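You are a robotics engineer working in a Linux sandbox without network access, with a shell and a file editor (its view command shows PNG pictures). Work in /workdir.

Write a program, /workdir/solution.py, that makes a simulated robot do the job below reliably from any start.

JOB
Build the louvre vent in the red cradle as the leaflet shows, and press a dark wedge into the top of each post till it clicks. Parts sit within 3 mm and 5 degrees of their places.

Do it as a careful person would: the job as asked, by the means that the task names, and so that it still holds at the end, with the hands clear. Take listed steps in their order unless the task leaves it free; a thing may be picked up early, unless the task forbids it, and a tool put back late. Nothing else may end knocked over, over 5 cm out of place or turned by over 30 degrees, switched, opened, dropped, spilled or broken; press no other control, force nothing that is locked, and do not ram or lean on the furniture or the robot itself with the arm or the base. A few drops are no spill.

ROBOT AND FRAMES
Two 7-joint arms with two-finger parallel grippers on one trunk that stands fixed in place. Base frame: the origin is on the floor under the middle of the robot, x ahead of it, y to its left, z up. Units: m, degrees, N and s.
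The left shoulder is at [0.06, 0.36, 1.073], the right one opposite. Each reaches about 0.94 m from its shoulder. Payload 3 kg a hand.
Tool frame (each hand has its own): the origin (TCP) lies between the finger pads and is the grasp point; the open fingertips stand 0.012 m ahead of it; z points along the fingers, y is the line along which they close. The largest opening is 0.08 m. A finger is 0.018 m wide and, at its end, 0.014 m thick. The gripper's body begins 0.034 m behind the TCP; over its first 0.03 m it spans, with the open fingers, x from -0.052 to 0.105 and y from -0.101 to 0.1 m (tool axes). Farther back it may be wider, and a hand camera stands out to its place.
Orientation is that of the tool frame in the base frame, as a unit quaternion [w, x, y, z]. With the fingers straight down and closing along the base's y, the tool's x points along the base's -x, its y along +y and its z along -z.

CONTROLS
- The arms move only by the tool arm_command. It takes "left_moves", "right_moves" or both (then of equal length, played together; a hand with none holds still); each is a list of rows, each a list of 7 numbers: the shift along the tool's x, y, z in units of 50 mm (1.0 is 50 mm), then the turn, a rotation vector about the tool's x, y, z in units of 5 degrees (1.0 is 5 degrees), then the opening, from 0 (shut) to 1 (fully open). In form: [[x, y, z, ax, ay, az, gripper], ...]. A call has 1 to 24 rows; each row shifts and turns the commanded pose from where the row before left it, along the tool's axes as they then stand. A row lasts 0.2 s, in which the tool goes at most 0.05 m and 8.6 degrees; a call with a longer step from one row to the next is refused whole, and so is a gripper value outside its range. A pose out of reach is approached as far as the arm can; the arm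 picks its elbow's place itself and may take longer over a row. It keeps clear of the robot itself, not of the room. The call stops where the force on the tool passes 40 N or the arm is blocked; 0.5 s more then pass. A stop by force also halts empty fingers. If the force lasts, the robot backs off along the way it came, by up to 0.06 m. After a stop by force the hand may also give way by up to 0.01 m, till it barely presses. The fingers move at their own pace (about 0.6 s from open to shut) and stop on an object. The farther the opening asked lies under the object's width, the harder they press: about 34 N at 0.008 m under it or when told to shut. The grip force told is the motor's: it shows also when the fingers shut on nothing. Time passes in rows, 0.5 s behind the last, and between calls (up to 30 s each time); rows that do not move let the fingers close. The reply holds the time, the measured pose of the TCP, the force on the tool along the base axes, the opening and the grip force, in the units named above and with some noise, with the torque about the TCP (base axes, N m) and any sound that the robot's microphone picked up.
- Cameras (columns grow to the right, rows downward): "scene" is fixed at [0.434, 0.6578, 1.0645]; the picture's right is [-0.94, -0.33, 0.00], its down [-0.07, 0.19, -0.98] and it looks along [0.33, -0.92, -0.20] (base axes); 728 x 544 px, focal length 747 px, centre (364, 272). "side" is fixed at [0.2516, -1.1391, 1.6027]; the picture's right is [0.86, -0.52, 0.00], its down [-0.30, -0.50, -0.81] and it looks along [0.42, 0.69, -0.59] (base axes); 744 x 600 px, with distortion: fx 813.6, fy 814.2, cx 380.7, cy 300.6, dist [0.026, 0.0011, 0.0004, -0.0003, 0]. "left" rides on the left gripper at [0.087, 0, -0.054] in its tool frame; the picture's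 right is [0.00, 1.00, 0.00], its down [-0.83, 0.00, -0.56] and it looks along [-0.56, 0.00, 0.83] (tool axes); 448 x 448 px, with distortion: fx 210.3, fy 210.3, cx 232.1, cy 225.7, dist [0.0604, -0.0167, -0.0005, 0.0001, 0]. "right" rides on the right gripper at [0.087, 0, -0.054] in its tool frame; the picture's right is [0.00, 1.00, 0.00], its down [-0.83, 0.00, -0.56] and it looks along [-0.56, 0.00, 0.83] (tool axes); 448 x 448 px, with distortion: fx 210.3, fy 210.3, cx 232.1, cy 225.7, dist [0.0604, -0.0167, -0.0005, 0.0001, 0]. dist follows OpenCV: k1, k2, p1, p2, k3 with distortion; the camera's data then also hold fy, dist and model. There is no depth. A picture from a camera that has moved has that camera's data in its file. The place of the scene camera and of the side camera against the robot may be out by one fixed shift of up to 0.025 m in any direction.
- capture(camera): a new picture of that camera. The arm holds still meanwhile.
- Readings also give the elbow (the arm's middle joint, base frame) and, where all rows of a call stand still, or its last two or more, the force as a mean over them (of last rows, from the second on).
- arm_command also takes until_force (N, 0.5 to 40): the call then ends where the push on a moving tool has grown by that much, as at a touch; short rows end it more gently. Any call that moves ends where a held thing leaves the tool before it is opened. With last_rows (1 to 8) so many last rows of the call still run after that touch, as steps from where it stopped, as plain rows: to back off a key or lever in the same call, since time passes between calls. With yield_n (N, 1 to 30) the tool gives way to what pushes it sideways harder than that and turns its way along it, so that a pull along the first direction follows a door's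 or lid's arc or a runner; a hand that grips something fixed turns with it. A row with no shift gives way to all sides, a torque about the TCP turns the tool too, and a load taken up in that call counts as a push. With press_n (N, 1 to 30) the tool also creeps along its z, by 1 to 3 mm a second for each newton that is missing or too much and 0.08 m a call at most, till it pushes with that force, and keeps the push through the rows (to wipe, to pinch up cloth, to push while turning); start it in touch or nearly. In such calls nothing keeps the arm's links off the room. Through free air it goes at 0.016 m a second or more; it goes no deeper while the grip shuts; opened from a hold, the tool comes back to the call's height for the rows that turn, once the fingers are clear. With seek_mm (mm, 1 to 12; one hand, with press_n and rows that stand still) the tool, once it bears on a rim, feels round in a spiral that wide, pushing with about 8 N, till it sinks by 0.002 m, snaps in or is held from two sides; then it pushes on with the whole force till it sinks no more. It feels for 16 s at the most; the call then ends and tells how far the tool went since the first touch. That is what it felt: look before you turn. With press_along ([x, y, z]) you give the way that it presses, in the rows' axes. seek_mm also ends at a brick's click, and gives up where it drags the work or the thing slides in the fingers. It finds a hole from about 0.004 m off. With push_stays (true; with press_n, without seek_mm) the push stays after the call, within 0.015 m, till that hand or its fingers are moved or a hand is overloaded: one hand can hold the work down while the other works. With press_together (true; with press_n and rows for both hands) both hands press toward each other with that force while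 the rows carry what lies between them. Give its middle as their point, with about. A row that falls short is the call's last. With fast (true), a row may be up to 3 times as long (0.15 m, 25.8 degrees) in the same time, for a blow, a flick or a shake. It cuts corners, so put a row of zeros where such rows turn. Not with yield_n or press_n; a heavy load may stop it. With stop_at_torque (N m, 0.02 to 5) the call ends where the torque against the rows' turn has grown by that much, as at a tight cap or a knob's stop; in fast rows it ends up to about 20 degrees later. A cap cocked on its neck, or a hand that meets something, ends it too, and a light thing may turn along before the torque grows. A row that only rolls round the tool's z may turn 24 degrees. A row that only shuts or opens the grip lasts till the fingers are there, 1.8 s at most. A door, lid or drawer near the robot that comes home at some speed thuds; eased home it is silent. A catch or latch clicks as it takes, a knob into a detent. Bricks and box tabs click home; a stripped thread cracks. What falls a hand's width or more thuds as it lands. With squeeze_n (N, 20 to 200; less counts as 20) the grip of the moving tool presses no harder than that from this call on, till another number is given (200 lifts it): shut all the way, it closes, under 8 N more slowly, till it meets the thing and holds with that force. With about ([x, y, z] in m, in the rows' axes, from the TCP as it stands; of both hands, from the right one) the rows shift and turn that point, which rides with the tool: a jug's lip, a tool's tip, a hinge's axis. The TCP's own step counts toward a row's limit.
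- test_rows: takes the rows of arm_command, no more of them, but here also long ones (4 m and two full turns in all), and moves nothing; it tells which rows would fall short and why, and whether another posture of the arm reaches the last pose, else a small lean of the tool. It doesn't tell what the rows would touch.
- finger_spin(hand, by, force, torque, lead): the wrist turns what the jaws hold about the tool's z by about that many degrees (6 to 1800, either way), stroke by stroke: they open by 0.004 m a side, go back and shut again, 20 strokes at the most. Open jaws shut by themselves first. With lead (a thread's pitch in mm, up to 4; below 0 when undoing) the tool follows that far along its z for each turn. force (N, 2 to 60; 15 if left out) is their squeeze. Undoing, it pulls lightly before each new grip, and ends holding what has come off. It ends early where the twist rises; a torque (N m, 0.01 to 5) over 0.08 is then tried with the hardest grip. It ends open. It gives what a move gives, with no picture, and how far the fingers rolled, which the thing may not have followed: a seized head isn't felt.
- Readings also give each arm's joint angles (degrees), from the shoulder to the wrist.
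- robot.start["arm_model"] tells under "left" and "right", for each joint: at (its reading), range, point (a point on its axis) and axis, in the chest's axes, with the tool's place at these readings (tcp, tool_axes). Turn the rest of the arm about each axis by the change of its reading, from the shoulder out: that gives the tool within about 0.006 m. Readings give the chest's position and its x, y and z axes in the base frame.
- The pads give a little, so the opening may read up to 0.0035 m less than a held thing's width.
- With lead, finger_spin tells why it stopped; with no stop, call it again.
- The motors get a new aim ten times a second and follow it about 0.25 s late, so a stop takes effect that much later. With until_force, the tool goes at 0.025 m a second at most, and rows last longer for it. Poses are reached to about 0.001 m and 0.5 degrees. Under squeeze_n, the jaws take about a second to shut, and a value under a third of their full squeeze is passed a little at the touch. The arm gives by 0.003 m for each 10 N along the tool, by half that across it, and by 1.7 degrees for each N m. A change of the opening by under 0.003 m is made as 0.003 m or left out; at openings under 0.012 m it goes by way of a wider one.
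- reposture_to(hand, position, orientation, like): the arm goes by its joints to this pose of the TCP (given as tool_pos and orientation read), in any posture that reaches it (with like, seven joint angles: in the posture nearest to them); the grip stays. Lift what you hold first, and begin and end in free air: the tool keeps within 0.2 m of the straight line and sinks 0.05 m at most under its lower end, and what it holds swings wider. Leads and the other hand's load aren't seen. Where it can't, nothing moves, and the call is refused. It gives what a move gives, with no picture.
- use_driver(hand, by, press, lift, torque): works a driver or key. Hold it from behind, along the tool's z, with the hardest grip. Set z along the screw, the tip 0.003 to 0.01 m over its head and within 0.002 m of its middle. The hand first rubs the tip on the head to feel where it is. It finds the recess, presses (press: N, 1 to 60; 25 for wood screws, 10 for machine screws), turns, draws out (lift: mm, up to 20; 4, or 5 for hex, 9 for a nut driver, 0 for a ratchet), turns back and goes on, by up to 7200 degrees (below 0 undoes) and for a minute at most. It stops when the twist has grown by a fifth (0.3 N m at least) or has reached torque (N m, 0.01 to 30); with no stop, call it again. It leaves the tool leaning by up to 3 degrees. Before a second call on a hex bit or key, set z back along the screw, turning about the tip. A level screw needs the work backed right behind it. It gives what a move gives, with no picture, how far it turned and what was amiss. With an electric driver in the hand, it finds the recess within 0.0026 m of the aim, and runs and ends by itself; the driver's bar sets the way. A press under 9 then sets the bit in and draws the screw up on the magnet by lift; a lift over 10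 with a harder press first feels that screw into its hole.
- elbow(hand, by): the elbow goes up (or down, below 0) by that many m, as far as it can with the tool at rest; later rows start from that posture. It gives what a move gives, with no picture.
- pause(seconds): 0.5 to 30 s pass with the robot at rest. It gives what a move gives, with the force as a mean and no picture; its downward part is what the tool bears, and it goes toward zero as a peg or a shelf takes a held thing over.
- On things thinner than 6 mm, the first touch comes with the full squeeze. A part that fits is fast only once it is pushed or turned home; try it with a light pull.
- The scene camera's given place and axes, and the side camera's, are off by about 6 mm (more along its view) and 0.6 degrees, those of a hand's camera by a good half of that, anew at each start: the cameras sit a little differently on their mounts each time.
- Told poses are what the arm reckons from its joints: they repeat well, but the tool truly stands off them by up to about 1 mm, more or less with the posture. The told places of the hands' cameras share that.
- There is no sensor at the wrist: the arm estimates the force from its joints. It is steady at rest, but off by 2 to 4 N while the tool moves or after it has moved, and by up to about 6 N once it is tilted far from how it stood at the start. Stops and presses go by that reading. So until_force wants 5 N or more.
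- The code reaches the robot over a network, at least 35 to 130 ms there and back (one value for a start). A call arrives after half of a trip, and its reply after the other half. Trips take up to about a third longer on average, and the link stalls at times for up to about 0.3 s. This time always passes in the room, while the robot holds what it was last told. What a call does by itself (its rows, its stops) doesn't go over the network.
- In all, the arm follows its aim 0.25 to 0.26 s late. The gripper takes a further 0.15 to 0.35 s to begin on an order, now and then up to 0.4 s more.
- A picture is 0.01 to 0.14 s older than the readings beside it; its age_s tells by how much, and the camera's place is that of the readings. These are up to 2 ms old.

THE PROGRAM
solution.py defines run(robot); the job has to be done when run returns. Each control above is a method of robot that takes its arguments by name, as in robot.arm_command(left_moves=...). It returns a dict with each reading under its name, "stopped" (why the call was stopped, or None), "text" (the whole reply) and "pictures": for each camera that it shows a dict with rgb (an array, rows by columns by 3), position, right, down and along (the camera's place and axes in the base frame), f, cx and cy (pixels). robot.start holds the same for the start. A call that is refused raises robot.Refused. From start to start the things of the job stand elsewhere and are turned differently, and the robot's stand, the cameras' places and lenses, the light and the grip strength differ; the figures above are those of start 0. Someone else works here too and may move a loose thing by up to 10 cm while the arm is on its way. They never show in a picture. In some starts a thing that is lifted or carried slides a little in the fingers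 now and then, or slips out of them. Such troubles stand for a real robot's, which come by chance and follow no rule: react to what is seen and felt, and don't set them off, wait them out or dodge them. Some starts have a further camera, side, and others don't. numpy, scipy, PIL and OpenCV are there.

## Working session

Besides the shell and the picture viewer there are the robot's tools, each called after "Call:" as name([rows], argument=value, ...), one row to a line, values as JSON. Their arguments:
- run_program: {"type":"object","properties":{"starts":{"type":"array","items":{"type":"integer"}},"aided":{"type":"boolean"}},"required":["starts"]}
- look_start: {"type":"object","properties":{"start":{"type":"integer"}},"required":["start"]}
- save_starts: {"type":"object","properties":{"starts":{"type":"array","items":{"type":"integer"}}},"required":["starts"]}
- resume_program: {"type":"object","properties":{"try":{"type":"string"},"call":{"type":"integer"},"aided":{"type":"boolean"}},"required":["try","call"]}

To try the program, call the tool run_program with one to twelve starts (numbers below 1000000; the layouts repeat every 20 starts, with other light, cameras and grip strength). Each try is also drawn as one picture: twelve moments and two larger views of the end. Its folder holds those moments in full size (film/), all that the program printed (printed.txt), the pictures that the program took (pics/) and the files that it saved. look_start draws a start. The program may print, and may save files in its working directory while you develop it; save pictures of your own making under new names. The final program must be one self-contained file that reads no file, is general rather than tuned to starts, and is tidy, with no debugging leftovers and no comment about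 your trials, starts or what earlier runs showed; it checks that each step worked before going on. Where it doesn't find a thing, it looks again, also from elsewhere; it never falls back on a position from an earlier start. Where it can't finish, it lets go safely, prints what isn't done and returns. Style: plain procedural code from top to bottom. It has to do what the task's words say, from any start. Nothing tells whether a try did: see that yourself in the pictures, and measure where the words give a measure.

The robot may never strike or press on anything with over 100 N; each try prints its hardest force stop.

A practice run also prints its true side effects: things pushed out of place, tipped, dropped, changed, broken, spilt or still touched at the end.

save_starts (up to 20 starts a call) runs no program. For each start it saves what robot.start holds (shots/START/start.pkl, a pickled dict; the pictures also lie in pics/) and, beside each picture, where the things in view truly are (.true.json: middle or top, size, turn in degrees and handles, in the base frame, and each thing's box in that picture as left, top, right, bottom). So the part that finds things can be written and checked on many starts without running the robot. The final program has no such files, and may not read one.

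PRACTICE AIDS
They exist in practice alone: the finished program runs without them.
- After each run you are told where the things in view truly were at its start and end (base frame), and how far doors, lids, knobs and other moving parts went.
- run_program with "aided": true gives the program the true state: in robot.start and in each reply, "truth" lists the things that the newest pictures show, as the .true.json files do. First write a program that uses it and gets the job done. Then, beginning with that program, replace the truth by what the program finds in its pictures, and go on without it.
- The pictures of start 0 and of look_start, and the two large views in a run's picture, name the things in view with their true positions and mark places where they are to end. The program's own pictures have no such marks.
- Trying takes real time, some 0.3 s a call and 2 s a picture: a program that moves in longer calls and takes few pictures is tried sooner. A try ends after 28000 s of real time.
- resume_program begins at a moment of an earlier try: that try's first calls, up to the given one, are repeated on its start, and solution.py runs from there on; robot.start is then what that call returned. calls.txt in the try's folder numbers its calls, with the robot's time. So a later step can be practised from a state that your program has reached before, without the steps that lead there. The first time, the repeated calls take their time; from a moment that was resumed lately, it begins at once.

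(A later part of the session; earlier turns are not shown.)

```bash
cd /workdir; cat > dump.py <<'E'
import json,glob,pickle,sys
for s in range(20):
    T={}
    for f in glob.glob(f'shots/{s}/pics/*.true.json'):
        for t in json.load(open(f))['things']:
            T[(t['name'],tuple(t['centre']))]=t
    st=pickle.load(open(f'shots/{s}/start.pkl','rb'))
    print('---',s,st['left_tool_pos'],st['right_tool_pos'],st['chest position'],st['pictures']['scene']['position'],st['pictures']['side']['position'] if 'side' in st['pictures'] else None)
    for k,t in sorted(T.items()):
        print('   ',t['name'],t['centre'],t.get('size'),t.get('yaw'),t.get('tilt'),t.get('foot_top_z'))
E
python3 dump.py
```

```text
--- 0 [0.5347, 0.2422, 1.0119] [0.49, -0.2499, 1.0073] [0.0, -0.0002, 1.073] [0.434  0.6578 1.0645] [ 0.2516 -1.1391  1.6027]
    dark bottom rail [0.705, -0.459, 0.76] [0.27, 0.044, 0.026] -13.0 10 [0.74, 0.78]
    dark wedge [0.705, 0.086, 0.773] [0.007, 0.02, 0.032] -86.0 0 [0.757, 0.789]
    dark wedge [0.708, 0.037, 0.773] [0.007, 0.02, 0.032] -86.0 0 [0.757, 0.789]
    light top rail [0.824, -0.595, 0.759] [0.27, 0.044, 0.02] -178.0 0 [0.749, 0.769]
    orange work shirt [0.723, 0.43, 0.751] None None None None
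    pale slat [0.78, 0.154, 0.804] [0.04, 0.006, 0.11] -41.0 0 [0.749, 0.859]
    pale slat [0.783, 0.111, 0.804] [0.04, 0.006, 0.11] -41.0 0 [0.749, 0.859]
    pale slat [0.786, 0.067, 0.804] [0.04, 0.006, 0.11] -41.0 0 [0.749, 0.859]
    pale slat [0.789, 0.023, 0.804] [0.04, 0.006, 0.11] -41.0 0 [0.749, 0.859]
    pale slat [0.792, -0.021, 0.804] [0.04, 0.006, 0.11] -41.0 0 [0.749, 0.859]
    red vent cradle [0.732, -0.197, 0.755] [0.31, 0.12, 0.03] -159.0 0 [0.74, 0.77]
    slat rack [0.746, 0.064, 0.754] [0.24, 0.14, 0.029] -86.0 0 [0.74, 0.769]
    tenoned post [0.7, 0.151, 0.812] [0.026, 0.044, 0.121] -86.0 0 [0.752, 0.873]
    tenoned post [0.712, -0.028, 0.812] [0.026, 0.044, 0.121] -86.0 0 [0.752, 0.873]
--- 1 [0.5887, 0.1529, 1.001] [0.5718, -0.2846, 1.0559] [0.0, -0.0, 1.0731] [0.3833 0.5614 1.0579] [0.1011 0.1655 1.4288]
    dark bottom rail [0.741, -0.49, 0.762] [0.27, 0.044, 0.026] -7.0 0 [0.749, 0.775]
    dark wedge [0.681, 0.05, 0.773] [0.007, 0.02, 0.032] -92.0 0 [0.757, 0.789]
    dark wedge [0.682, 0.1, 0.773] [0.007, 0.02, 0.032] -92.0 0 [0.757, 0.789]
    light top rail [0.769, -0.62, 0.759] [0.27, 0.044, 0.02] 162.0 11 [0.74, 0.777]
    orange work shirt [0.723, 0.43, 0.751] None None None None
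    pale slat [0.758, -0.016, 0.804] [0.04, 0.006, 0.11] -47.0 0 [0.749, 0.859]
    pale slat [0.76, 0.028, 0.804] [0.04, 0.006, 0.11] -47.0 0 [0.749, 0.859]
    pale slat [0.762, 0.072, 0.804] [0.04, 0.006, 0.11] -47.0 0 [0.749, 0.859]
    pale slat [0.763, 0.116, 0.804] [0.04, 0.006, 0.11] -47.0 0 [0.749, 0.859]
    pale slat [0.765, 0.16, 0.804] [0.04, 0.006, 0.11] -47.0 0 [0.749, 0.859]
    red vent cradle [0.703, -0.249, 0.755] [0.31, 0.12, 0.03] 134.0 0 [0.74, 0.77]
    slat rack [0.722, 0.073, 0.754] [0.24, 0.14, 0.029] -92.0 0 [0.74, 0.769]
    tenoned post [0.678, -0.015, 0.812] [0.026, 0.044, 0.121] -92.0 0 [0.752, 0.873]
    tenoned post [0.685, 0.165, 0.812] [0.026, 0.044, 0.121] -92.0 0 [0.752, 0.873]
    vent rail board [0.736, -0.532, 0.744] [0.16, 0.29, 0.009] -97.0 0 [0.74, 0.749]
--- 2 [0.447, 0.7385, 1.0419] [0.5826, -0.183, 1.0525] [-0.0002, -0.0, 1.073] [0.0156 0.8847 1.3549] [0.0914 0.7669 2.1023]
    dark bottom rail [0.709, -0.426, 0.762] [0.27, 0.044, 0.026] 179.0 0 [0.749, 0.775]
    dark wedge [0.691, 0.146, 0.773] [0.007, 0.02, 0.032] -94.0 0 [0.757, 0.789]
    dark wedge [0.695, 0.196, 0.773] [0.007, 0.02, 0.032] -94.0 0 [0.757, 0.789]
    light top rail [0.712, -0.539, 0.759] [0.27, 0.044, 0.02] -164.0 0 [0.749, 0.769]
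    pale slat [0.766, 0.078, 0.804] [0.04, 0.006, 0.11] -49.0 0 [0.749, 0.859]
    pale slat [0.769, 0.122, 0.804] [0.04, 0.006, 0.11] -49.0 0 [0.749, 0.859]
    pale slat [0.773, 0.165, 0.804] [0.04, 0.006, 0.11] -49.0 0 [0.749, 0.859]
    pale slat [0.776, 0.209, 0.804] [0.04, 0.006, 0.11] -49.0 0 [0.749, 0.859]
    pale slat [0.779, 0.253, 0.804] [0.04, 0.006, 0.11] -49.0 0 [0.749, 0.859]
    red vent cradle [0.708, -0.182, 0.755] [0.31, 0.12, 0.03] 111.0 0 [0.74, 0.77]
    tenoned post [0.686, 0.081, 0.812] [0.026, 0.044, 0.121] -94.0 0 [0.752, 0.873]
    tenoned post [0.699, 0.261, 0.812] [0.026, 0.044, 0.121] -94.0 0 [0.752, 0.873]
    vent rail board [0.736, -0.462, 0.744] [0.16, 0.29, 0.009] -93.0 0 [0.74, 0.749]
--- 3 [0.578, 0.2367, 1.0055] [0.5612, -0.2996, 1.028] [-0.0001, 0.0001, 1.073] [0.458  0.77   1.1598] [1.0189 0.5716 1.5378]
    dark bottom rail [0.814, -0.498, 0.762] [0.27, 0.044, 0.026] -8.0 0 [0.749, 0.775]
    dark wedge [0.73, 0.1, 0.773] [0.007, 0.02, 0.032] -90.0 0 [0.757, 0.789]
    dark wedge [0.73, 0.15, 0.773] [0.007, 0.02, 0.032] -90.0 0 [0.757, 0.789]
    light top rail [0.802, -0.581, 0.759] [0.27, 0.044, 0.02] -8.0 0 [0.749, 0.769]
    orange work shirt [0.773, 0.481, 0.75] None None None None
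    pale slat [0.81, 0.037, 0.804] [0.04, 0.006, 0.11] -45.0 0 [0.749, 0.859]
    pale slat [0.81, 0.081, 0.804] [0.04, 0.006, 0.11] -45.0 0 [0.749, 0.859]
    pale slat [0.81, 0.125, 0.804] [0.04, 0.006, 0.11] -45.0 0 [0.749, 0.859]
    pale slat [0.81, 0.169, 0.804] [0.04, 0.006, 0.11] -45.0 0 [0.749, 0.859]
    pale slat [0.81, 0.213, 0.804] [0.04, 0.006, 0.11] -45.0 0 [0.749, 0.859]
    red vent cradle [0.789, -0.163, 0.755] [0.31, 0.12, 0.03] -28.0 0 [0.74, 0.77]
    slat rack [0.77, 0.125, 0.754] [0.24, 0.14, 0.029] -90.0 0 [0.74, 0.769]
    tenoned post [0.73, 0.035, 0.812] [0.026, 0.044, 0.121] -90.0 0 [0.752, 0.873]
    tenoned post [0.826, 0.33, 0.762] [0.026, 0.044, 0.121] -92.0 78 [0.736, 0.788]
    vent rail board [0.808, -0.54, 0.744] [0.16, 0.29, 0.009] -98.0 0 [0.74, 0.749]
--- 4 [0.4743, 0.242, 1.0001] [0.4976, -0.1627, 1.0815] [0.0, 0.0001, 1.0731] [ 0.1755 -0.8012  1.2416] [ 1.615  -0.3769  1.7079]
    dark bottom rail [0.778, -0.429, 0.762] [0.27, 0.044, 0.026] -2.0 0 [0.749, 0.775]
    dark wedge [0.675, 0.153, 0.773] [0.007, 0.02, 0.032] -91.0 0 [0.757, 0.789]
    dark wedge [0.675, 0.203, 0.773] [0.007, 0.02, 0.032] -91.0 0 [0.757, 0.789]
    light top rail [0.719, -0.537, 0.759] [0.27, 0.044, 0.02] -175.0 0 [0.749, 0.769]
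    pale slat [0.754, 0.089, 0.804] [0.04, 0.006, 0.11] -46.0 0 [0.749, 0.859]
    pale slat [0.754, 0.133, 0.804] [0.04, 0.006, 0.11] -46.0 0 [0.749, 0.859]
    pale slat [0.755, 0.177, 0.804] [0.04, 0.006, 0.11] -46.0 0 [0.749, 0.859]
    pale slat [0.756, 0.221, 0.804] [0.04, 0.006, 0.11] -46.0 0 [0.749, 0.859]
    pale slat [0.756, 0.265, 0.804] [0.04, 0.006, 0.11] -46.0 0 [0.749, 0.859]
    red vent cradle [0.714, -0.189, 0.755] [0.31, 0.12, 0.03] 179.0 0 [0.74, 0.77]
    slat rack [0.715, 0.177, 0.754] [0.24, 0.14, 0.029] -91.0 0 [0.74, 0.769]
    tenoned post [0.674, 0.088, 0.812] [0.026, 0.044, 0.121] -91.0 0 [0.752, 0.873]
    tenoned post [0.676, 0.268, 0.812] [0.026, 0.044, 0.121] -91.0 0 [0.752, 0.873]
--- 5 [0.5887, 0.2015, 1.011] [0.5289, -0.1923, 1.0263] [-0.0001, -0.0002, 1.0728] [0.2274 0.9028 1.344 ] [ 0.4853 -0.5795  1.6155]
    dark bottom rail [0.825, -0.395, 0.762] [0.27, 0.044, 0.026] 7.0 0 [0.749, 0.775]
    dark wedge [0.747, 0.158, 0.773] [0.007, 0.02, 0.032] -99.0 0 [0.757, 0.789]
    dark wedge [0.756, 0.207, 0.773] [0.007, 0.02, 0.032] -99.0 0 [0.757, 0.789]
    light top rail [0.782, -0.486, 0.759] [0.27, 0.044, 0.02] 7.0 0 [0.749, 0.769]
    pale slat [0.816, 0.082, 0.804] [0.04, 0.006, 0.11] -54.0 0 [0.749, 0.859]
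    pale slat [0.823, 0.126, 0.804] [0.04, 0.006, 0.11] -54.0 0 [0.749, 0.859]
    pale slat [0.83, 0.169, 0.804] [0.04, 0.006, 0.11] -54.0 0 [0.749, 0.859]
    pale slat [0.838, 0.213, 0.804] [0.04, 0.006, 0.11] -54.0 0 [0.749, 0.859]
    pale slat [0.845, 0.256, 0.804] [0.04, 0.006, 0.11] -54.0 0 [0.749, 0.859]
    red vent cradle [0.808, -0.195, 0.755] [0.31, 0.12, 0.03] -157.0 0 [0.74, 0.77]
    slat rack [0.791, 0.176, 0.754] [0.24, 0.14, 0.029] -99.0 0 [0.74, 0.769]
    tenoned post [0.699, -0.009, 0.753] [0.026, 0.044, 0.121] 132.0 90 [0.74, 0.766]
    tenoned post [0.766, 0.271, 0.812] [0.026, 0.044, 0.121] -99.0 0 [0.752, 0.873]
--- 6 [0.4794, 0.3022, 1.0587] [0.6236, -0.1261, 1.0921] [-0.0001, -0.0001, 1.0728] [0.2119 0.6153 1.157 ] [-0.04   -1.0799  1.9916]
    dark bottom rail [0.721, -0.321, 0.762] [0.27, 0.044, 0.026] 13.0 0 [0.749, 0.775]
    dark wedge [0.699, 0.191, 0.773] [0.007, 0.02, 0.032] -91.0 0 [0.757, 0.789]
    dark wedge [0.7, 0.241, 0.773] [0.007, 0.02, 0.032] -91.0 0 [0.757, 0.789]
    light top rail [0.769, -0.448, 0.759] [0.27, 0.044, 0.02] -8.0 0 [0.749, 0.769]
    pale slat [0.778, 0.126, 0.804] [0.04, 0.006, 0.11] -46.0 0 [0.749, 0.859]
    pale slat [0.779, 0.17, 0.804] [0.04, 0.006, 0.11] -46.0 0 [0.749, 0.859]
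    pale slat [0.78, 0.214, 0.804] [0.04, 0.006, 0.11] -46.0 0 [0.749, 0.859]
    pale slat [0.78, 0.258, 0.804] [0.04, 0.006, 0.11] -46.0 0 [0.749, 0.859]
    pale slat [0.781, 0.302, 0.804] [0.04, 0.006, 0.11] -46.0 0 [0.749, 0.859]
    red vent cradle [0.75, -0.058, 0.755] [0.31, 0.12, 0.03] -173.0 0 [0.74, 0.77]
    slat rack [0.74, 0.215, 0.754] [0.24, 0.14, 0.029] -91.0 0 [0.74, 0.769]
    tenoned post [0.698, 0.126, 0.812] [0.026, 0.044, 0.121] -91.0 0 [0.752, 0.873]
    tenoned post [0.701, 0.306, 0.812] [0.026, 0.044, 0.121] -91.0 0 [0.752, 0.873]
--- 7 [0.5039, 0.2838, 1.0561] [0.6054, -0.2965, 1.0848] [-0.0001, -0.0, 1.0729] [0.4121 0.7013 1.0824] [ 0.1893 -0.7209  1.4179]
    dark bottom rail [0.811, -0.448, 0.762] [0.27, 0.044, 0.026] 11.0 0 [0.749, 0.775]
    dark wedge [0.673, 0.179, 0.773] [0.007, 0.02, 0.032] -88.0 0 [0.757, 0.789]
    dark wedge [0.674, 0.129, 0.773] [0.007, 0.02, 0.032] -88.0 0 [0.757, 0.789]
    light top rail [0.827, -0.531, 0.759] [0.27, 0.044, 0.02] 11.0 0 [0.749, 0.769]
    pale slat [0.75, 0.245, 0.804] [0.04, 0.006, 0.11] -43.0 0 [0.749, 0.859]
    pale slat [0.752, 0.201, 0.804] [0.04, 0.006, 0.11] -43.0 0 [0.749, 0.859]
    pale slat [0.753, 0.157, 0.804] [0.04, 0.006, 0.11] -43.0 0 [0.749, 0.859]
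    pale slat [0.755, 0.113, 0.804] [0.04, 0.006, 0.11] -43.0 0 [0.749, 0.859]
    pale slat [0.757, 0.069, 0.804] [0.04, 0.006, 0.11] -43.0 0 [0.749, 0.859]
    red vent cradle [0.744, -0.164, 0.755] [0.31, 0.12, 0.03] -166.0 0 [0.74, 0.77]
    slat rack [0.714, 0.156, 0.754] [0.24, 0.14, 0.029] -88.0 0 [0.74, 0.769]
    tenoned post [0.67, 0.244, 0.812] [0.026, 0.044, 0.121] -88.0 0 [0.752, 0.873]
    tenoned post [0.677, 0.064, 0.812] [0.026, 0.044, 0.121] -88.0 0 [0.752, 0.873]
    vent rail board [0.819, -0.49, 0.744] [0.16, 0.29, 0.009] -79.0 0 [0.74, 0.749]
--- 8 [0.5096, 0.283, 1.0561] [0.4875, -0.1835, 1.0707] [0.0002, -0.0001, 1.0731] [ 0.1496 -0.7761  1.2368] [ 0.416  -1.0562  1.7544]
    dark bottom rail [0.836, -0.406, 0.762] [0.27, 0.044, 0.026] 173.0 0 [0.749, 0.775]
    dark wedge [0.733, 0.144, 0.773] [0.007, 0.02, 0.032] -90.0 0 [0.757, 0.789]
    dark wedge [0.733, 0.194, 0.773] [0.007, 0.02, 0.032] -90.0 0 [0.757, 0.789]
    light top rail [0.882, -0.54, 0.758] [0.27, 0.044, 0.02] -2.0 13 [0.74, 0.775]
    pale slat [0.813, 0.081, 0.804] [0.04, 0.006, 0.11] -45.0 0 [0.749, 0.859]
    pale slat [0.813, 0.125, 0.804] [0.04, 0.006, 0.11] -45.0 0 [0.749, 0.859]
    pale slat [0.813, 0.169, 0.804] [0.04, 0.006, 0.11] -45.0 0 [0.749, 0.859]
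    pale slat [0.814, 0.213, 0.804] [0.04, 0.006, 0.11] -45.0 0 [0.749, 0.859]
    pale slat [0.814, 0.257, 0.804] [0.04, 0.006, 0.11] -45.0 0 [0.749, 0.859]
    red vent cradle [0.758, -0.16, 0.755] [0.31, 0.12, 0.03] 71.0 0 [0.74, 0.77]
    slat rack [0.773, 0.169, 0.754] [0.24, 0.14, 0.029] -90.0 0 [0.74, 0.769]
    tenoned post [0.631, 0.137, 0.753] [0.026, 0.044, 0.121] -179.0 90 [0.74, 0.766]
    tenoned post [0.733, 0.079, 0.812] [0.026, 0.044, 0.121] -90.0 0 [0.752, 0.873]
--- 9 [0.6128, 0.2912, 1.049] [0.5179, -0.1661, 1.0184] [0.0, -0.0001, 1.0728] [0.1623 0.9974 1.1602] [ 0.4619 -0.5889  1.641 ]
    dark bottom rail [0.76, -0.319, 0.76] [0.27, 0.044, 0.026] 16.0 8 [0.74, 0.781]
    dark wedge [0.69, 0.201, 0.773] [0.007, 0.02, 0.032] -92.0 0 [0.757, 0.789]
    dark wedge [0.692, 0.251, 0.773] [0.007, 0.02, 0.032] -92.0 0 [0.757, 0.789]
    light top rail [0.726, -0.465, 0.759] [0.27, 0.044, 0.02] -20.0 0 [0.749, 0.769]
    orange work shirt [0.723, 0.58, 0.751] None None None None
    pale slat [0.767, 0.134, 0.804] [0.04, 0.006, 0.11] -47.0 0 [0.749, 0.859]
    pale slat [0.769, 0.178, 0.804] [0.04, 0.006, 0.11] -47.0 0 [0.749, 0.859]
    pale slat [0.771, 0.222, 0.804] [0.04, 0.006, 0.11] -47.0 0 [0.749, 0.859]
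    pale slat [0.773, 0.266, 0.804] [0.04, 0.006, 0.11] -47.0 0 [0.749, 0.859]
    pale slat [0.774, 0.31, 0.804] [0.04, 0.006, 0.11] -47.0 0 [0.749, 0.859]
    red vent cradle [0.717, -0.081, 0.755] [0.31, 0.12, 0.03] -85.0 0 [0.74, 0.77]
    slat rack [0.731, 0.224, 0.754] [0.24, 0.14, 0.029] -92.0 0 [0.74, 0.769]
    tenoned post [0.687, 0.136, 0.812] [0.026, 0.044, 0.121] -92.0 0 [0.752, 0.873]
    tenoned post [0.695, 0.316, 0.812] [0.026, 0.044, 0.121] -92.0 0 [0.752, 0.873]
    vent rail board [0.724, -0.413, 0.744] [0.16, 0.29, 0.009] -87.0 0 [0.74, 0.749]
--- 10 [0.5684, 0.2053, 0.9897] [0.618, -0.1764, 1.0619] [0.0, 0.0002, 1.0729] [0.2617 0.7659 1.1617] [ 0.0662 -0.9387  1.6634]
    dark bottom rail [0.747, -0.416, 0.762] [0.27, 0.044, 0.026] 173.0 0 [0.749, 0.775]
    dark wedge [0.675, 0.2, 0.773] [0.007, 0.02, 0.032] -88.0 0 [0.757, 0.789]
    dark wedge [0.676, 0.15, 0.773] [0.007, 0.02, 0.032] -88.0 0 [0.757, 0.789]
    light top rail [0.854, -0.533, 0.759] [0.27, 0.044, 0.02] 170.0 0 [0.749, 0.769]
    orange work shirt [0.723, 0.531, 0.75] None None None None
    pale slat [0.753, 0.265, 0.804] [0.04, 0.006, 0.11] -43.0 0 [0.749, 0.859]
    pale slat [0.754, 0.221, 0.804] [0.04, 0.006, 0.11] -43.0 0 [0.749, 0.859]
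    pale slat [0.755, 0.177, 0.804] [0.04, 0.006, 0.11] -43.0 0 [0.749, 0.859]
    pale slat [0.757, 0.133, 0.804] [0.04, 0.006, 0.11] -43.0 0 [0.749, 0.859]
    pale slat [0.758, 0.089, 0.804] [0.04, 0.006, 0.11] -43.0 0 [0.749, 0.859]
    red vent cradle [0.746, -0.191, 0.755] [0.31, 0.12, 0.03] 47.0 0 [0.74, 0.77]
    slat rack [0.715, 0.176, 0.754] [0.24, 0.14, 0.029] -88.0 0 [0.74, 0.769]
    tenoned post [0.655, 0.4, 0.765] [0.026, 0.044, 0.121] 82.0 73 [0.735, 0.795]
    tenoned post [0.678, 0.085, 0.812] [0.026, 0.044, 0.121] -88.0 0 [0.752, 0.873]
--- 11 [0.6019, 0.3432, 1.023] [0.676, -0.1385, 1.0505] [0.0001, -0.0, 1.0731] [-0.0177  0.9443  1.1176] [ 0.1898 -0.8937  1.6306]
    dark bottom rail [0.792, -0.269, 0.762] [0.27, 0.044, 0.026] 14.0 0 [0.749, 0.775]
    dark wedge [0.68, 0.25, 0.773] [0.007, 0.02, 0.032] -90.0 0 [0.757, 0.789]
    dark wedge [0.68, 0.3, 0.773] [0.007, 0.02, 0.032] -90.0 0 [0.757, 0.789]
    light top rail [0.776, -0.393, 0.759] [0.27, 0.044, 0.02] 11.0 0 [0.749, 0.769]
    louvre vent leaflet [1.053, -0.083, 0.873] [0.42, 0.193, 0.265] -91.0 0 [0.74, 1.005]
    orange work shirt [0.723, 0.63, 0.751] None None None None
    pale slat [0.76, 0.187, 0.804] [0.04, 0.006, 0.11] -45.0 0 [0.749, 0.859]
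    pale slat [0.76, 0.231, 0.804] [0.04, 0.006, 0.11] -45.0 0 [0.749, 0.859]
    pale slat [0.76, 0.275, 0.804] [0.04, 0.006, 0.11] -45.0 0 [0.749, 0.859]
    pale slat [0.76, 0.319, 0.804] [0.04, 0.006, 0.11] -45.0 0 [0.749, 0.859]
    pale slat [0.76, 0.363, 0.804] [0.04, 0.006, 0.11] -45.0 0 [0.749, 0.859]
    red vent cradle [0.763, 0.008, 0.755] [0.31, 0.12, 0.03] -30.0 0 [0.74, 0.77]
    slat rack [0.72, 0.275, 0.754] [0.24, 0.14, 0.029] -90.0 0 [0.74, 0.769]
    tenoned post [0.68, 0.185, 0.812] [0.026, 0.044, 0.121] -90.0 0 [0.752, 0.873]
    tenoned post [0.68, 0.365, 0.812] [0.026, 0.044, 0.121] -90.0 0 [0.752, 0.873]
    vent rail board [0.768, -0.351, 0.744] [0.16, 0.29, 0.009] -79.0 0 [0.74, 0.749]
--- 12 [0.5063, 0.174, 1.0466] [0.6155, -0.3208, 1.0647] [0.0001, 0.0001, 1.0731] [0.4729 0.5528 1.2568] [ 1.1858 -0.2428  1.6434]
    dark bottom rail [0.74, -0.516, 0.762] [0.27, 0.044, 0.026] 22.0 0 [0.749, 0.775]
    dark wedge [0.68, 0.05, 0.773] [0.007, 0.02, 0.032] -90.0 0 [0.757, 0.789]
    dark wedge [0.68, 0.1, 0.773] [0.007, 0.02, 0.032] -90.0 0 [0.757, 0.789]
    light top rail [0.771, -0.594, 0.759] [0.27, 0.044, 0.02] 22.0 0 [0.749, 0.769]
    orange work shirt [0.723, 0.43, 0.751] None None None None
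    pale slat [0.76, -0.013, 0.804] [0.04, 0.006, 0.11] -45.0 0 [0.749, 0.859]
    pale slat [0.76, 0.031, 0.804] [0.04, 0.006, 0.11] -45.0 0 [0.749, 0.859]
    pale slat [0.76, 0.075, 0.804] [0.04, 0.006, 0.11] -45.0 0 [0.749, 0.859]
    pale slat [0.76, 0.119, 0.804] [0.04, 0.006, 0.11] -45.0 0 [0.749, 0.859]
    pale slat [0.76, 0.163, 0.804] [0.04, 0.006, 0.11] -45.0 0 [0.749, 0.859]
    red vent cradle [0.737, -0.221, 0.755] [0.31, 0.12, 0.03] 60.0 0 [0.74, 0.77]
    slat rack [0.72, 0.075, 0.754] [0.24, 0.14, 0.029] -90.0 0 [0.74, 0.769]
    tenoned post [0.566, 0.043, 0.753] [0.026, 0.044, 0.121] -17.0 90 [0.74, 0.766]
    tenoned post [0.567, 0.138, 0.753] [0.026, 0.044, 0.121] -17.0 90 [0.74, 0.766]
    vent rail board [0.755, -0.555, 0.744] [0.16, 0.29, 0.009] -68.0 0 [0.74, 0.749]
--- 13 [0.634, 0.228, 1.0335] [0.5221, -0.2064, 1.0375] [-0.0001, 0.0, 1.0729] [-0.0038  0.8368  1.1724] [ 1.2781 -0.2766  1.6106]
    dark bottom rail [0.832, -0.417, 0.762] [0.27, 0.044, 0.026] 179.0 0 [0.749, 0.775]
    dark wedge [0.692, 0.193, 0.773] [0.007, 0.02, 0.032] -87.0 0 [0.757, 0.789]
    dark wedge [0.695, 0.143, 0.773] [0.007, 0.02, 0.032] -87.0 0 [0.757, 0.789]
    light top rail [0.765, -0.536, 0.757] [0.27, 0.044, 0.02] -14.0 11 [0.74, 0.774]
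    orange work shirt [0.723, 0.53, 0.751] None None None None
    pale slat [0.769, 0.26, 0.804] [0.04, 0.006, 0.11] -42.0 0 [0.749, 0.859]
    pale slat [0.771, 0.216, 0.804] [0.04, 0.006, 0.11] -42.0 0 [0.749, 0.859]
    pale slat [0.773, 0.172, 0.804] [0.04, 0.006, 0.11] -42.0 0 [0.749, 0.859]
    pale slat [0.776, 0.128, 0.804] [0.04, 0.006, 0.11] -42.0 0 [0.749, 0.859]
    pale slat [0.778, 0.084, 0.804] [0.04, 0.006, 0.11] -42.0 0 [0.749, 0.859]
    red vent cradle [0.732, -0.148, 0.755] [0.31, 0.12, 0.03] 22.0 0 [0.74, 0.77]
    slat rack [0.734, 0.17, 0.754] [0.24, 0.14, 0.029] -87.0 0 [0.74, 0.769]
    tenoned post [0.577, 0.241, 0.753] [0.026, 0.044, 0.121] 36.0 90 [0.74, 0.766]
    tenoned post [0.698, 0.078, 0.812] [0.026, 0.044, 0.121] -87.0 0 [0.752, 0.873]
    vent rail board [0.759, -0.442, 0.744] [0.16, 0.29, 0.009] -98.0 0 [0.74, 0.749]
--- 14 [0.5253, 0.343, 1.0013] [0.498, -0.2163, 1.0122] [-0.0, -0.0001, 1.073] [0.4011 0.7359 1.0854] [ 0.0201 -0.8312  2.2156]
    dark bottom rail [0.781, -0.373, 0.762] [0.27, 0.044, 0.026] -14.0 0 [0.749, 0.775]
    dark wedge [0.683, 0.187, 0.773] [0.007, 0.02, 0.032] -93.0 0 [0.757, 0.789]
    dark wedge [0.685, 0.237, 0.773] [0.007, 0.02, 0.032] -93.0 0 [0.757, 0.789]
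    light top rail [0.76, -0.454, 0.759] [0.27, 0.044, 0.02] -14.0 0 [0.749, 0.769]
    orange work shirt [0.723, 0.58, 0.751] None None None None
    pale slat [0.759, 0.12, 0.804] [0.04, 0.006, 0.11] -48.0 0 [0.749, 0.859]
    pale slat [0.762, 0.164, 0.804] [0.04, 0.006, 0.11] -48.0 0 [0.749, 0.859]
    pale slat [0.764, 0.208, 0.804] [0.04, 0.006, 0.11] -48.0 0 [0.749, 0.859]
    pale slat [0.766, 0.252, 0.804] [0.04, 0.006, 0.11] -48.0 0 [0.749, 0.859]
    pale slat [0.769, 0.296, 0.804] [0.04, 0.006, 0.11] -48.0 0 [0.749, 0.859]
    red vent cradle [0.776, -0.124, 0.755] [0.31, 0.12, 0.03] 167.0 0 [0.74, 0.77]
    slat rack [0.724, 0.21, 0.754] [0.24, 0.14, 0.029] -93.0 0 [0.74, 0.769]
    tenoned post [0.679, 0.122, 0.812] [0.026, 0.044, 0.121] -93.0 0 [0.752, 0.873]
    tenoned post [0.689, 0.302, 0.812] [0.026, 0.044, 0.121] -93.0 0 [0.752, 0.873]
    vent rail board [0.771, -0.414, 0.744] [0.16, 0.29, 0.009] -104.0 0 [0.74, 0.749]
--- 15 [0.5228, 0.2755, 1.0856] [0.6094, -0.1454, 1.09] [0.0001, 0.0002, 1.073] [0.1221 0.6496 1.2179] [0.7023 0.7075 1.5647]
    dark bottom rail [0.825, -0.338, 0.762] [0.27, 0.044, 0.026] -173.0 0 [0.749, 0.775]
    dark wedge [0.729, 0.245, 0.773] [0.007, 0.02, 0.032] -87.0 0 [0.757, 0.789]
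    dark wedge [0.732, 0.195, 0.773] [0.007, 0.02, 0.032] -87.0 0 [0.757, 0.789]
    light top rail [0.891, -0.488, 0.759] [0.27, 0.044, 0.02] -168.0 0 [0.749, 0.769]
    pale slat [0.806, 0.312, 0.804] [0.04, 0.006, 0.11] -42.0 0 [0.749, 0.859]
    pale slat [0.808, 0.268, 0.804] [0.04, 0.006, 0.11] -42.0 0 [0.749, 0.859]
    pale slat [0.81, 0.224, 0.804] [0.04, 0.006, 0.11] -42.0 0 [0.749, 0.859]
    pale slat [0.812, 0.18, 0.804] [0.04, 0.006, 0.11] -42.0 0 [0.749, 0.859]
    pale slat [0.815, 0.136, 0.804] [0.04, 0.006, 0.11] -42.0 0 [0.749, 0.859]
    red vent cradle [0.751, -0.11, 0.755] [0.31, 0.12, 0.03] -65.0 0 [0.74, 0.77]
    slat rack [0.77, 0.222, 0.754] [0.24, 0.14, 0.029] -87.0 0 [0.74, 0.769]
    tenoned post [0.701, 0.439, 0.771] [0.026, 0.044, 0.121] -1.0 77 [0.736, 0.807]
    tenoned post [0.735, 0.13, 0.812] [0.026, 0.044, 0.121] -87.0 0 [0.752, 0.873]
--- 16 [0.6408, 0.2495, 1.085] [0.5416, -0.288, 1.0836] [-0.0, -0.0, 1.073] [0.4267 0.6483 1.1408] [ 1.0958 -0.7441  1.5256]
    dark bottom rail [0.825, -0.521, 0.762] [0.27, 0.044, 0.026] 170.0 0 [0.749, 0.775]
    dark wedge [0.677, 0.05, 0.773] [0.007, 0.02, 0.032] -93.0 0 [0.757, 0.789]
    dark wedge [0.68, 0.1, 0.773] [0.007, 0.02, 0.032] -93.0 0 [0.757, 0.789]
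    light top rail [0.702, -0.605, 0.759] [0.27, 0.044, 0.02] -3.0 0 [0.749, 0.769]
    orange work shirt [0.723, 0.43, 0.751] None None None None
    pale slat [0.753, -0.017, 0.804] [0.04, 0.006, 0.11] -48.0 0 [0.749, 0.859]
    pale slat [0.756, 0.027, 0.804] [0.04, 0.006, 0.11] -48.0 0 [0.749, 0.859]
    pale slat [0.758, 0.07, 0.804] [0.04, 0.006, 0.11] -48.0 0 [0.749, 0.859]
    pale slat [0.761, 0.114, 0.804] [0.04, 0.006, 0.11] -48.0 0 [0.749, 0.859]
    pale slat [0.764, 0.158, 0.804] [0.04, 0.006, 0.11] -48.0 0 [0.749, 0.859]
    red vent cradle [0.779, -0.212, 0.755] [0.31, 0.12, 0.03] 37.0 0 [0.74, 0.77]
    slat rack [0.718, 0.073, 0.754] [0.24, 0.14, 0.029] -93.0 0 [0.74, 0.769]
    tenoned post [0.673, -0.015, 0.812] [0.026, 0.044, 0.121] -93.0 0 [0.752, 0.873]
    tenoned post [0.684, 0.165, 0.812] [0.026, 0.044, 0.121] -93.0 0 [0.752, 0.873]
--- 17 [0.6011, 0.3353, 1.0193] [0.5849, -0.1267, 1.0767] [-0.0001, -0.0, 1.0728] [-0.1554 -0.9042  1.3365] [0.6685 0.7154 1.3546]
    dark bottom rail [0.814, -0.422, 0.762] [0.27, 0.044, 0.026] -18.0 0 [0.749, 0.775]
    dark wedge [0.689, 0.183, 0.773] [0.007, 0.02, 0.032] -93.0 0 [0.757, 0.789]
    dark wedge [0.691, 0.233, 0.773] [0.007, 0.02, 0.032] -93.0 0 [0.757, 0.789]
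    light top rail [0.741, -0.474, 0.759] [0.27, 0.044, 0.02] 163.0 0 [0.749, 0.769]
    orange work shirt [0.723, 0.58, 0.751] None None None None
    pale slat [0.765, 0.116, 0.804] [0.04, 0.006, 0.11] -48.0 0 [0.749, 0.859]
    pale slat [0.768, 0.16, 0.804] [0.04, 0.006, 0.11] -48.0 0 [0.749, 0.859]
    pale slat [0.77, 0.204, 0.804] [0.04, 0.006, 0.11] -48.0 0 [0.749, 0.859]
    pale slat [0.772, 0.248, 0.804] [0.04, 0.006, 0.11] -48.0 0 [0.749, 0.859]
    pale slat [0.775, 0.292, 0.804] [0.04, 0.006, 0.11] -48.0 0 [0.749, 0.859]
    red vent cradle [0.756, -0.121, 0.755] [0.31, 0.12, 0.03] 102.0 0 [0.74, 0.77]
    slat rack [0.73, 0.206, 0.754] [0.24, 0.14, 0.029] -93.0 0 [0.74, 0.769]
    tenoned post [0.587, 0.303, 0.753] [0.026, 0.044, 0.121] 26.0 90 [0.74, 0.766]
    tenoned post [0.685, 0.118, 0.812] [0.026, 0.044, 0.121] -93.0 0 [0.752, 0.873]
--- 18 [0.601, 0.1892, 1.0628] [0.6113, -0.2176, 0.9977] [0.0, -0.0, 1.0729] [0.0647 0.9439 1.3484] [0.8753 0.6871 1.4651]
    dark bottom rail [0.8, -0.462, 0.762] [0.27, 0.044, 0.026] -9.0 0 [0.749, 0.775]
    dark wedge [0.73, 0.1, 0.773] [0.007, 0.02, 0.032] -90.0 0 [0.757, 0.789]
    dark wedge [0.73, 0.15, 0.773] [0.007, 0.02, 0.032] -90.0 0 [0.757, 0.789]
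    light top rail [0.84, -0.585, 0.759] [0.27, 0.044, 0.02] 151.0 0 [0.749, 0.769]
    pale slat [0.81, 0.037, 0.804] [0.04, 0.006, 0.11] -45.0 0 [0.749, 0.859]
    pale slat [0.81, 0.081, 0.804] [0.04, 0.006, 0.11] -45.0 0 [0.749, 0.859]
    pale slat [0.81, 0.125, 0.804] [0.04, 0.006, 0.11] -45.0 0 [0.749, 0.859]
    pale slat [0.81, 0.169, 0.804] [0.04, 0.006, 0.11] -45.0 0 [0.749, 0.859]
    pale slat [0.81, 0.213, 0.804] [0.04, 0.006, 0.11] -45.0 0 [0.749, 0.859]
    red vent cradle [0.837, -0.168, 0.755] [0.31, 0.12, 0.03] -49.0 0 [0.74, 0.77]
    slat rack [0.77, 0.125, 0.754] [0.24, 0.14, 0.029] -90.0 0 [0.74, 0.769]
    tenoned post [0.73, 0.035, 0.812] [0.026, 0.044, 0.121] -90.0 0 [0.752, 0.873]
    tenoned post [0.734, 0.349, 0.764] [0.026, 0.044, 0.121] -89.0 75 [0.735, 0.794]
    vent rail board [0.794, -0.503, 0.744] [0.16, 0.29, 0.009] -99.0 0 [0.74, 0.749]
--- 19 [0.5986, 0.2771, 1.0532] [0.5473, -0.3086, 1.0268] [-0.0, -0.0, 1.0731] [0.4555 0.6803 1.1036] [-0.2842 -1.2103  1.7233]
    dark bottom rail [0.779, -0.474, 0.762] [0.27, 0.044, 0.026] -5.0 0 [0.749, 0.775]
    dark wedge [0.681, 0.091, 0.773] [0.007, 0.02, 0.032] -92.0 0 [0.757, 0.789]
    dark wedge [0.683, 0.141, 0.773] [0.007, 0.02, 0.032] -92.0 0 [0.757, 0.789]
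    light top rail [0.773, -0.558, 0.759] [0.27, 0.044, 0.02] -5.0 0 [0.749, 0.769]
    orange work shirt [0.723, 0.48, 0.751] None None None None
    pale slat [0.759, 0.026, 0.804] [0.04, 0.006, 0.11] -47.0 0 [0.749, 0.859]
    pale slat [0.761, 0.07, 0.804] [0.04, 0.006, 0.11] -47.0 0 [0.749, 0.859]
    pale slat [0.762, 0.114, 0.804] [0.04, 0.006, 0.11] -47.0 0 [0.749, 0.859]
    pale slat [0.764, 0.158, 0.804] [0.04, 0.006, 0.11] -47.0 0 [0.749, 0.859]
    pale slat [0.765, 0.202, 0.804] [0.04, 0.006, 0.11] -47.0 0 [0.749, 0.859]
    red vent cradle [0.736, -0.228, 0.755] [0.31, 0.12, 0.03] 65.0 0 [0.74, 0.77]
    slat rack [0.722, 0.115, 0.754] [0.24, 0.14, 0.029] -92.0 0 [0.74, 0.769]
    tenoned post [0.679, 0.026, 0.812] [0.026, 0.044, 0.121] -92.0 0 [0.752, 0.873]
    tenoned post [0.685, 0.206, 0.812] [0.026, 0.044, 0.121] -92.0 0 [0.752, 0.873]
    vent rail board [0.776, -0.516, 0.744] [0.16, 0.29, 0.009] -95.0 0 [0.74, 0.749]
```

```bash
cd /workdir; python3 -c "
import cv2,numpy as np
print(cv2.__version__)
import scipy; print(scipy.__version__, np.__version__)
for cam in ['scene','side','left','right']:
    ims=[cv2.resize(cv2.imread(f'shots/{s}/pics/000_{cam}.png'),(480,400) if cam in('scene','side') else (400,400),interpolation=cv2.INTER_AREA) for s in range(20)]
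    cv2.imwrite(f'pics/m_{cam}.png',np.vstack([np.hstack(ims[i*4:i*4+4]) for i in range(5)]))
"; which gcc g++ cc; python3 -c "import matplotlib" ; python3 -c "import numba"
```

```text
4.12.0
1.16.1 2.3.5which: no gcc in (/usr/local/sbin:/usr/local/bin:/usr/sbin:/usr/bin:/sbin:/bin)
which: no g++ in (/usr/local/sbin:/usr/local/bin:/usr/sbin:/usr/bin:/sbin:/bin)
which: no cc in (/usr/local/sbin:/usr/local/bin:/usr/sbin:/usr/bin:/sbin:/bin)
Traceback (most recent call last):
  File "<string>", line 1, in <module>
    import matplotlib
ModuleNotFoundError: No module named 'matplotlib'
Traceback (most recent call last):
  File "<string>", line 1, in <module>
    import numba
ModuleNotFoundError: No module named 'numba'
```

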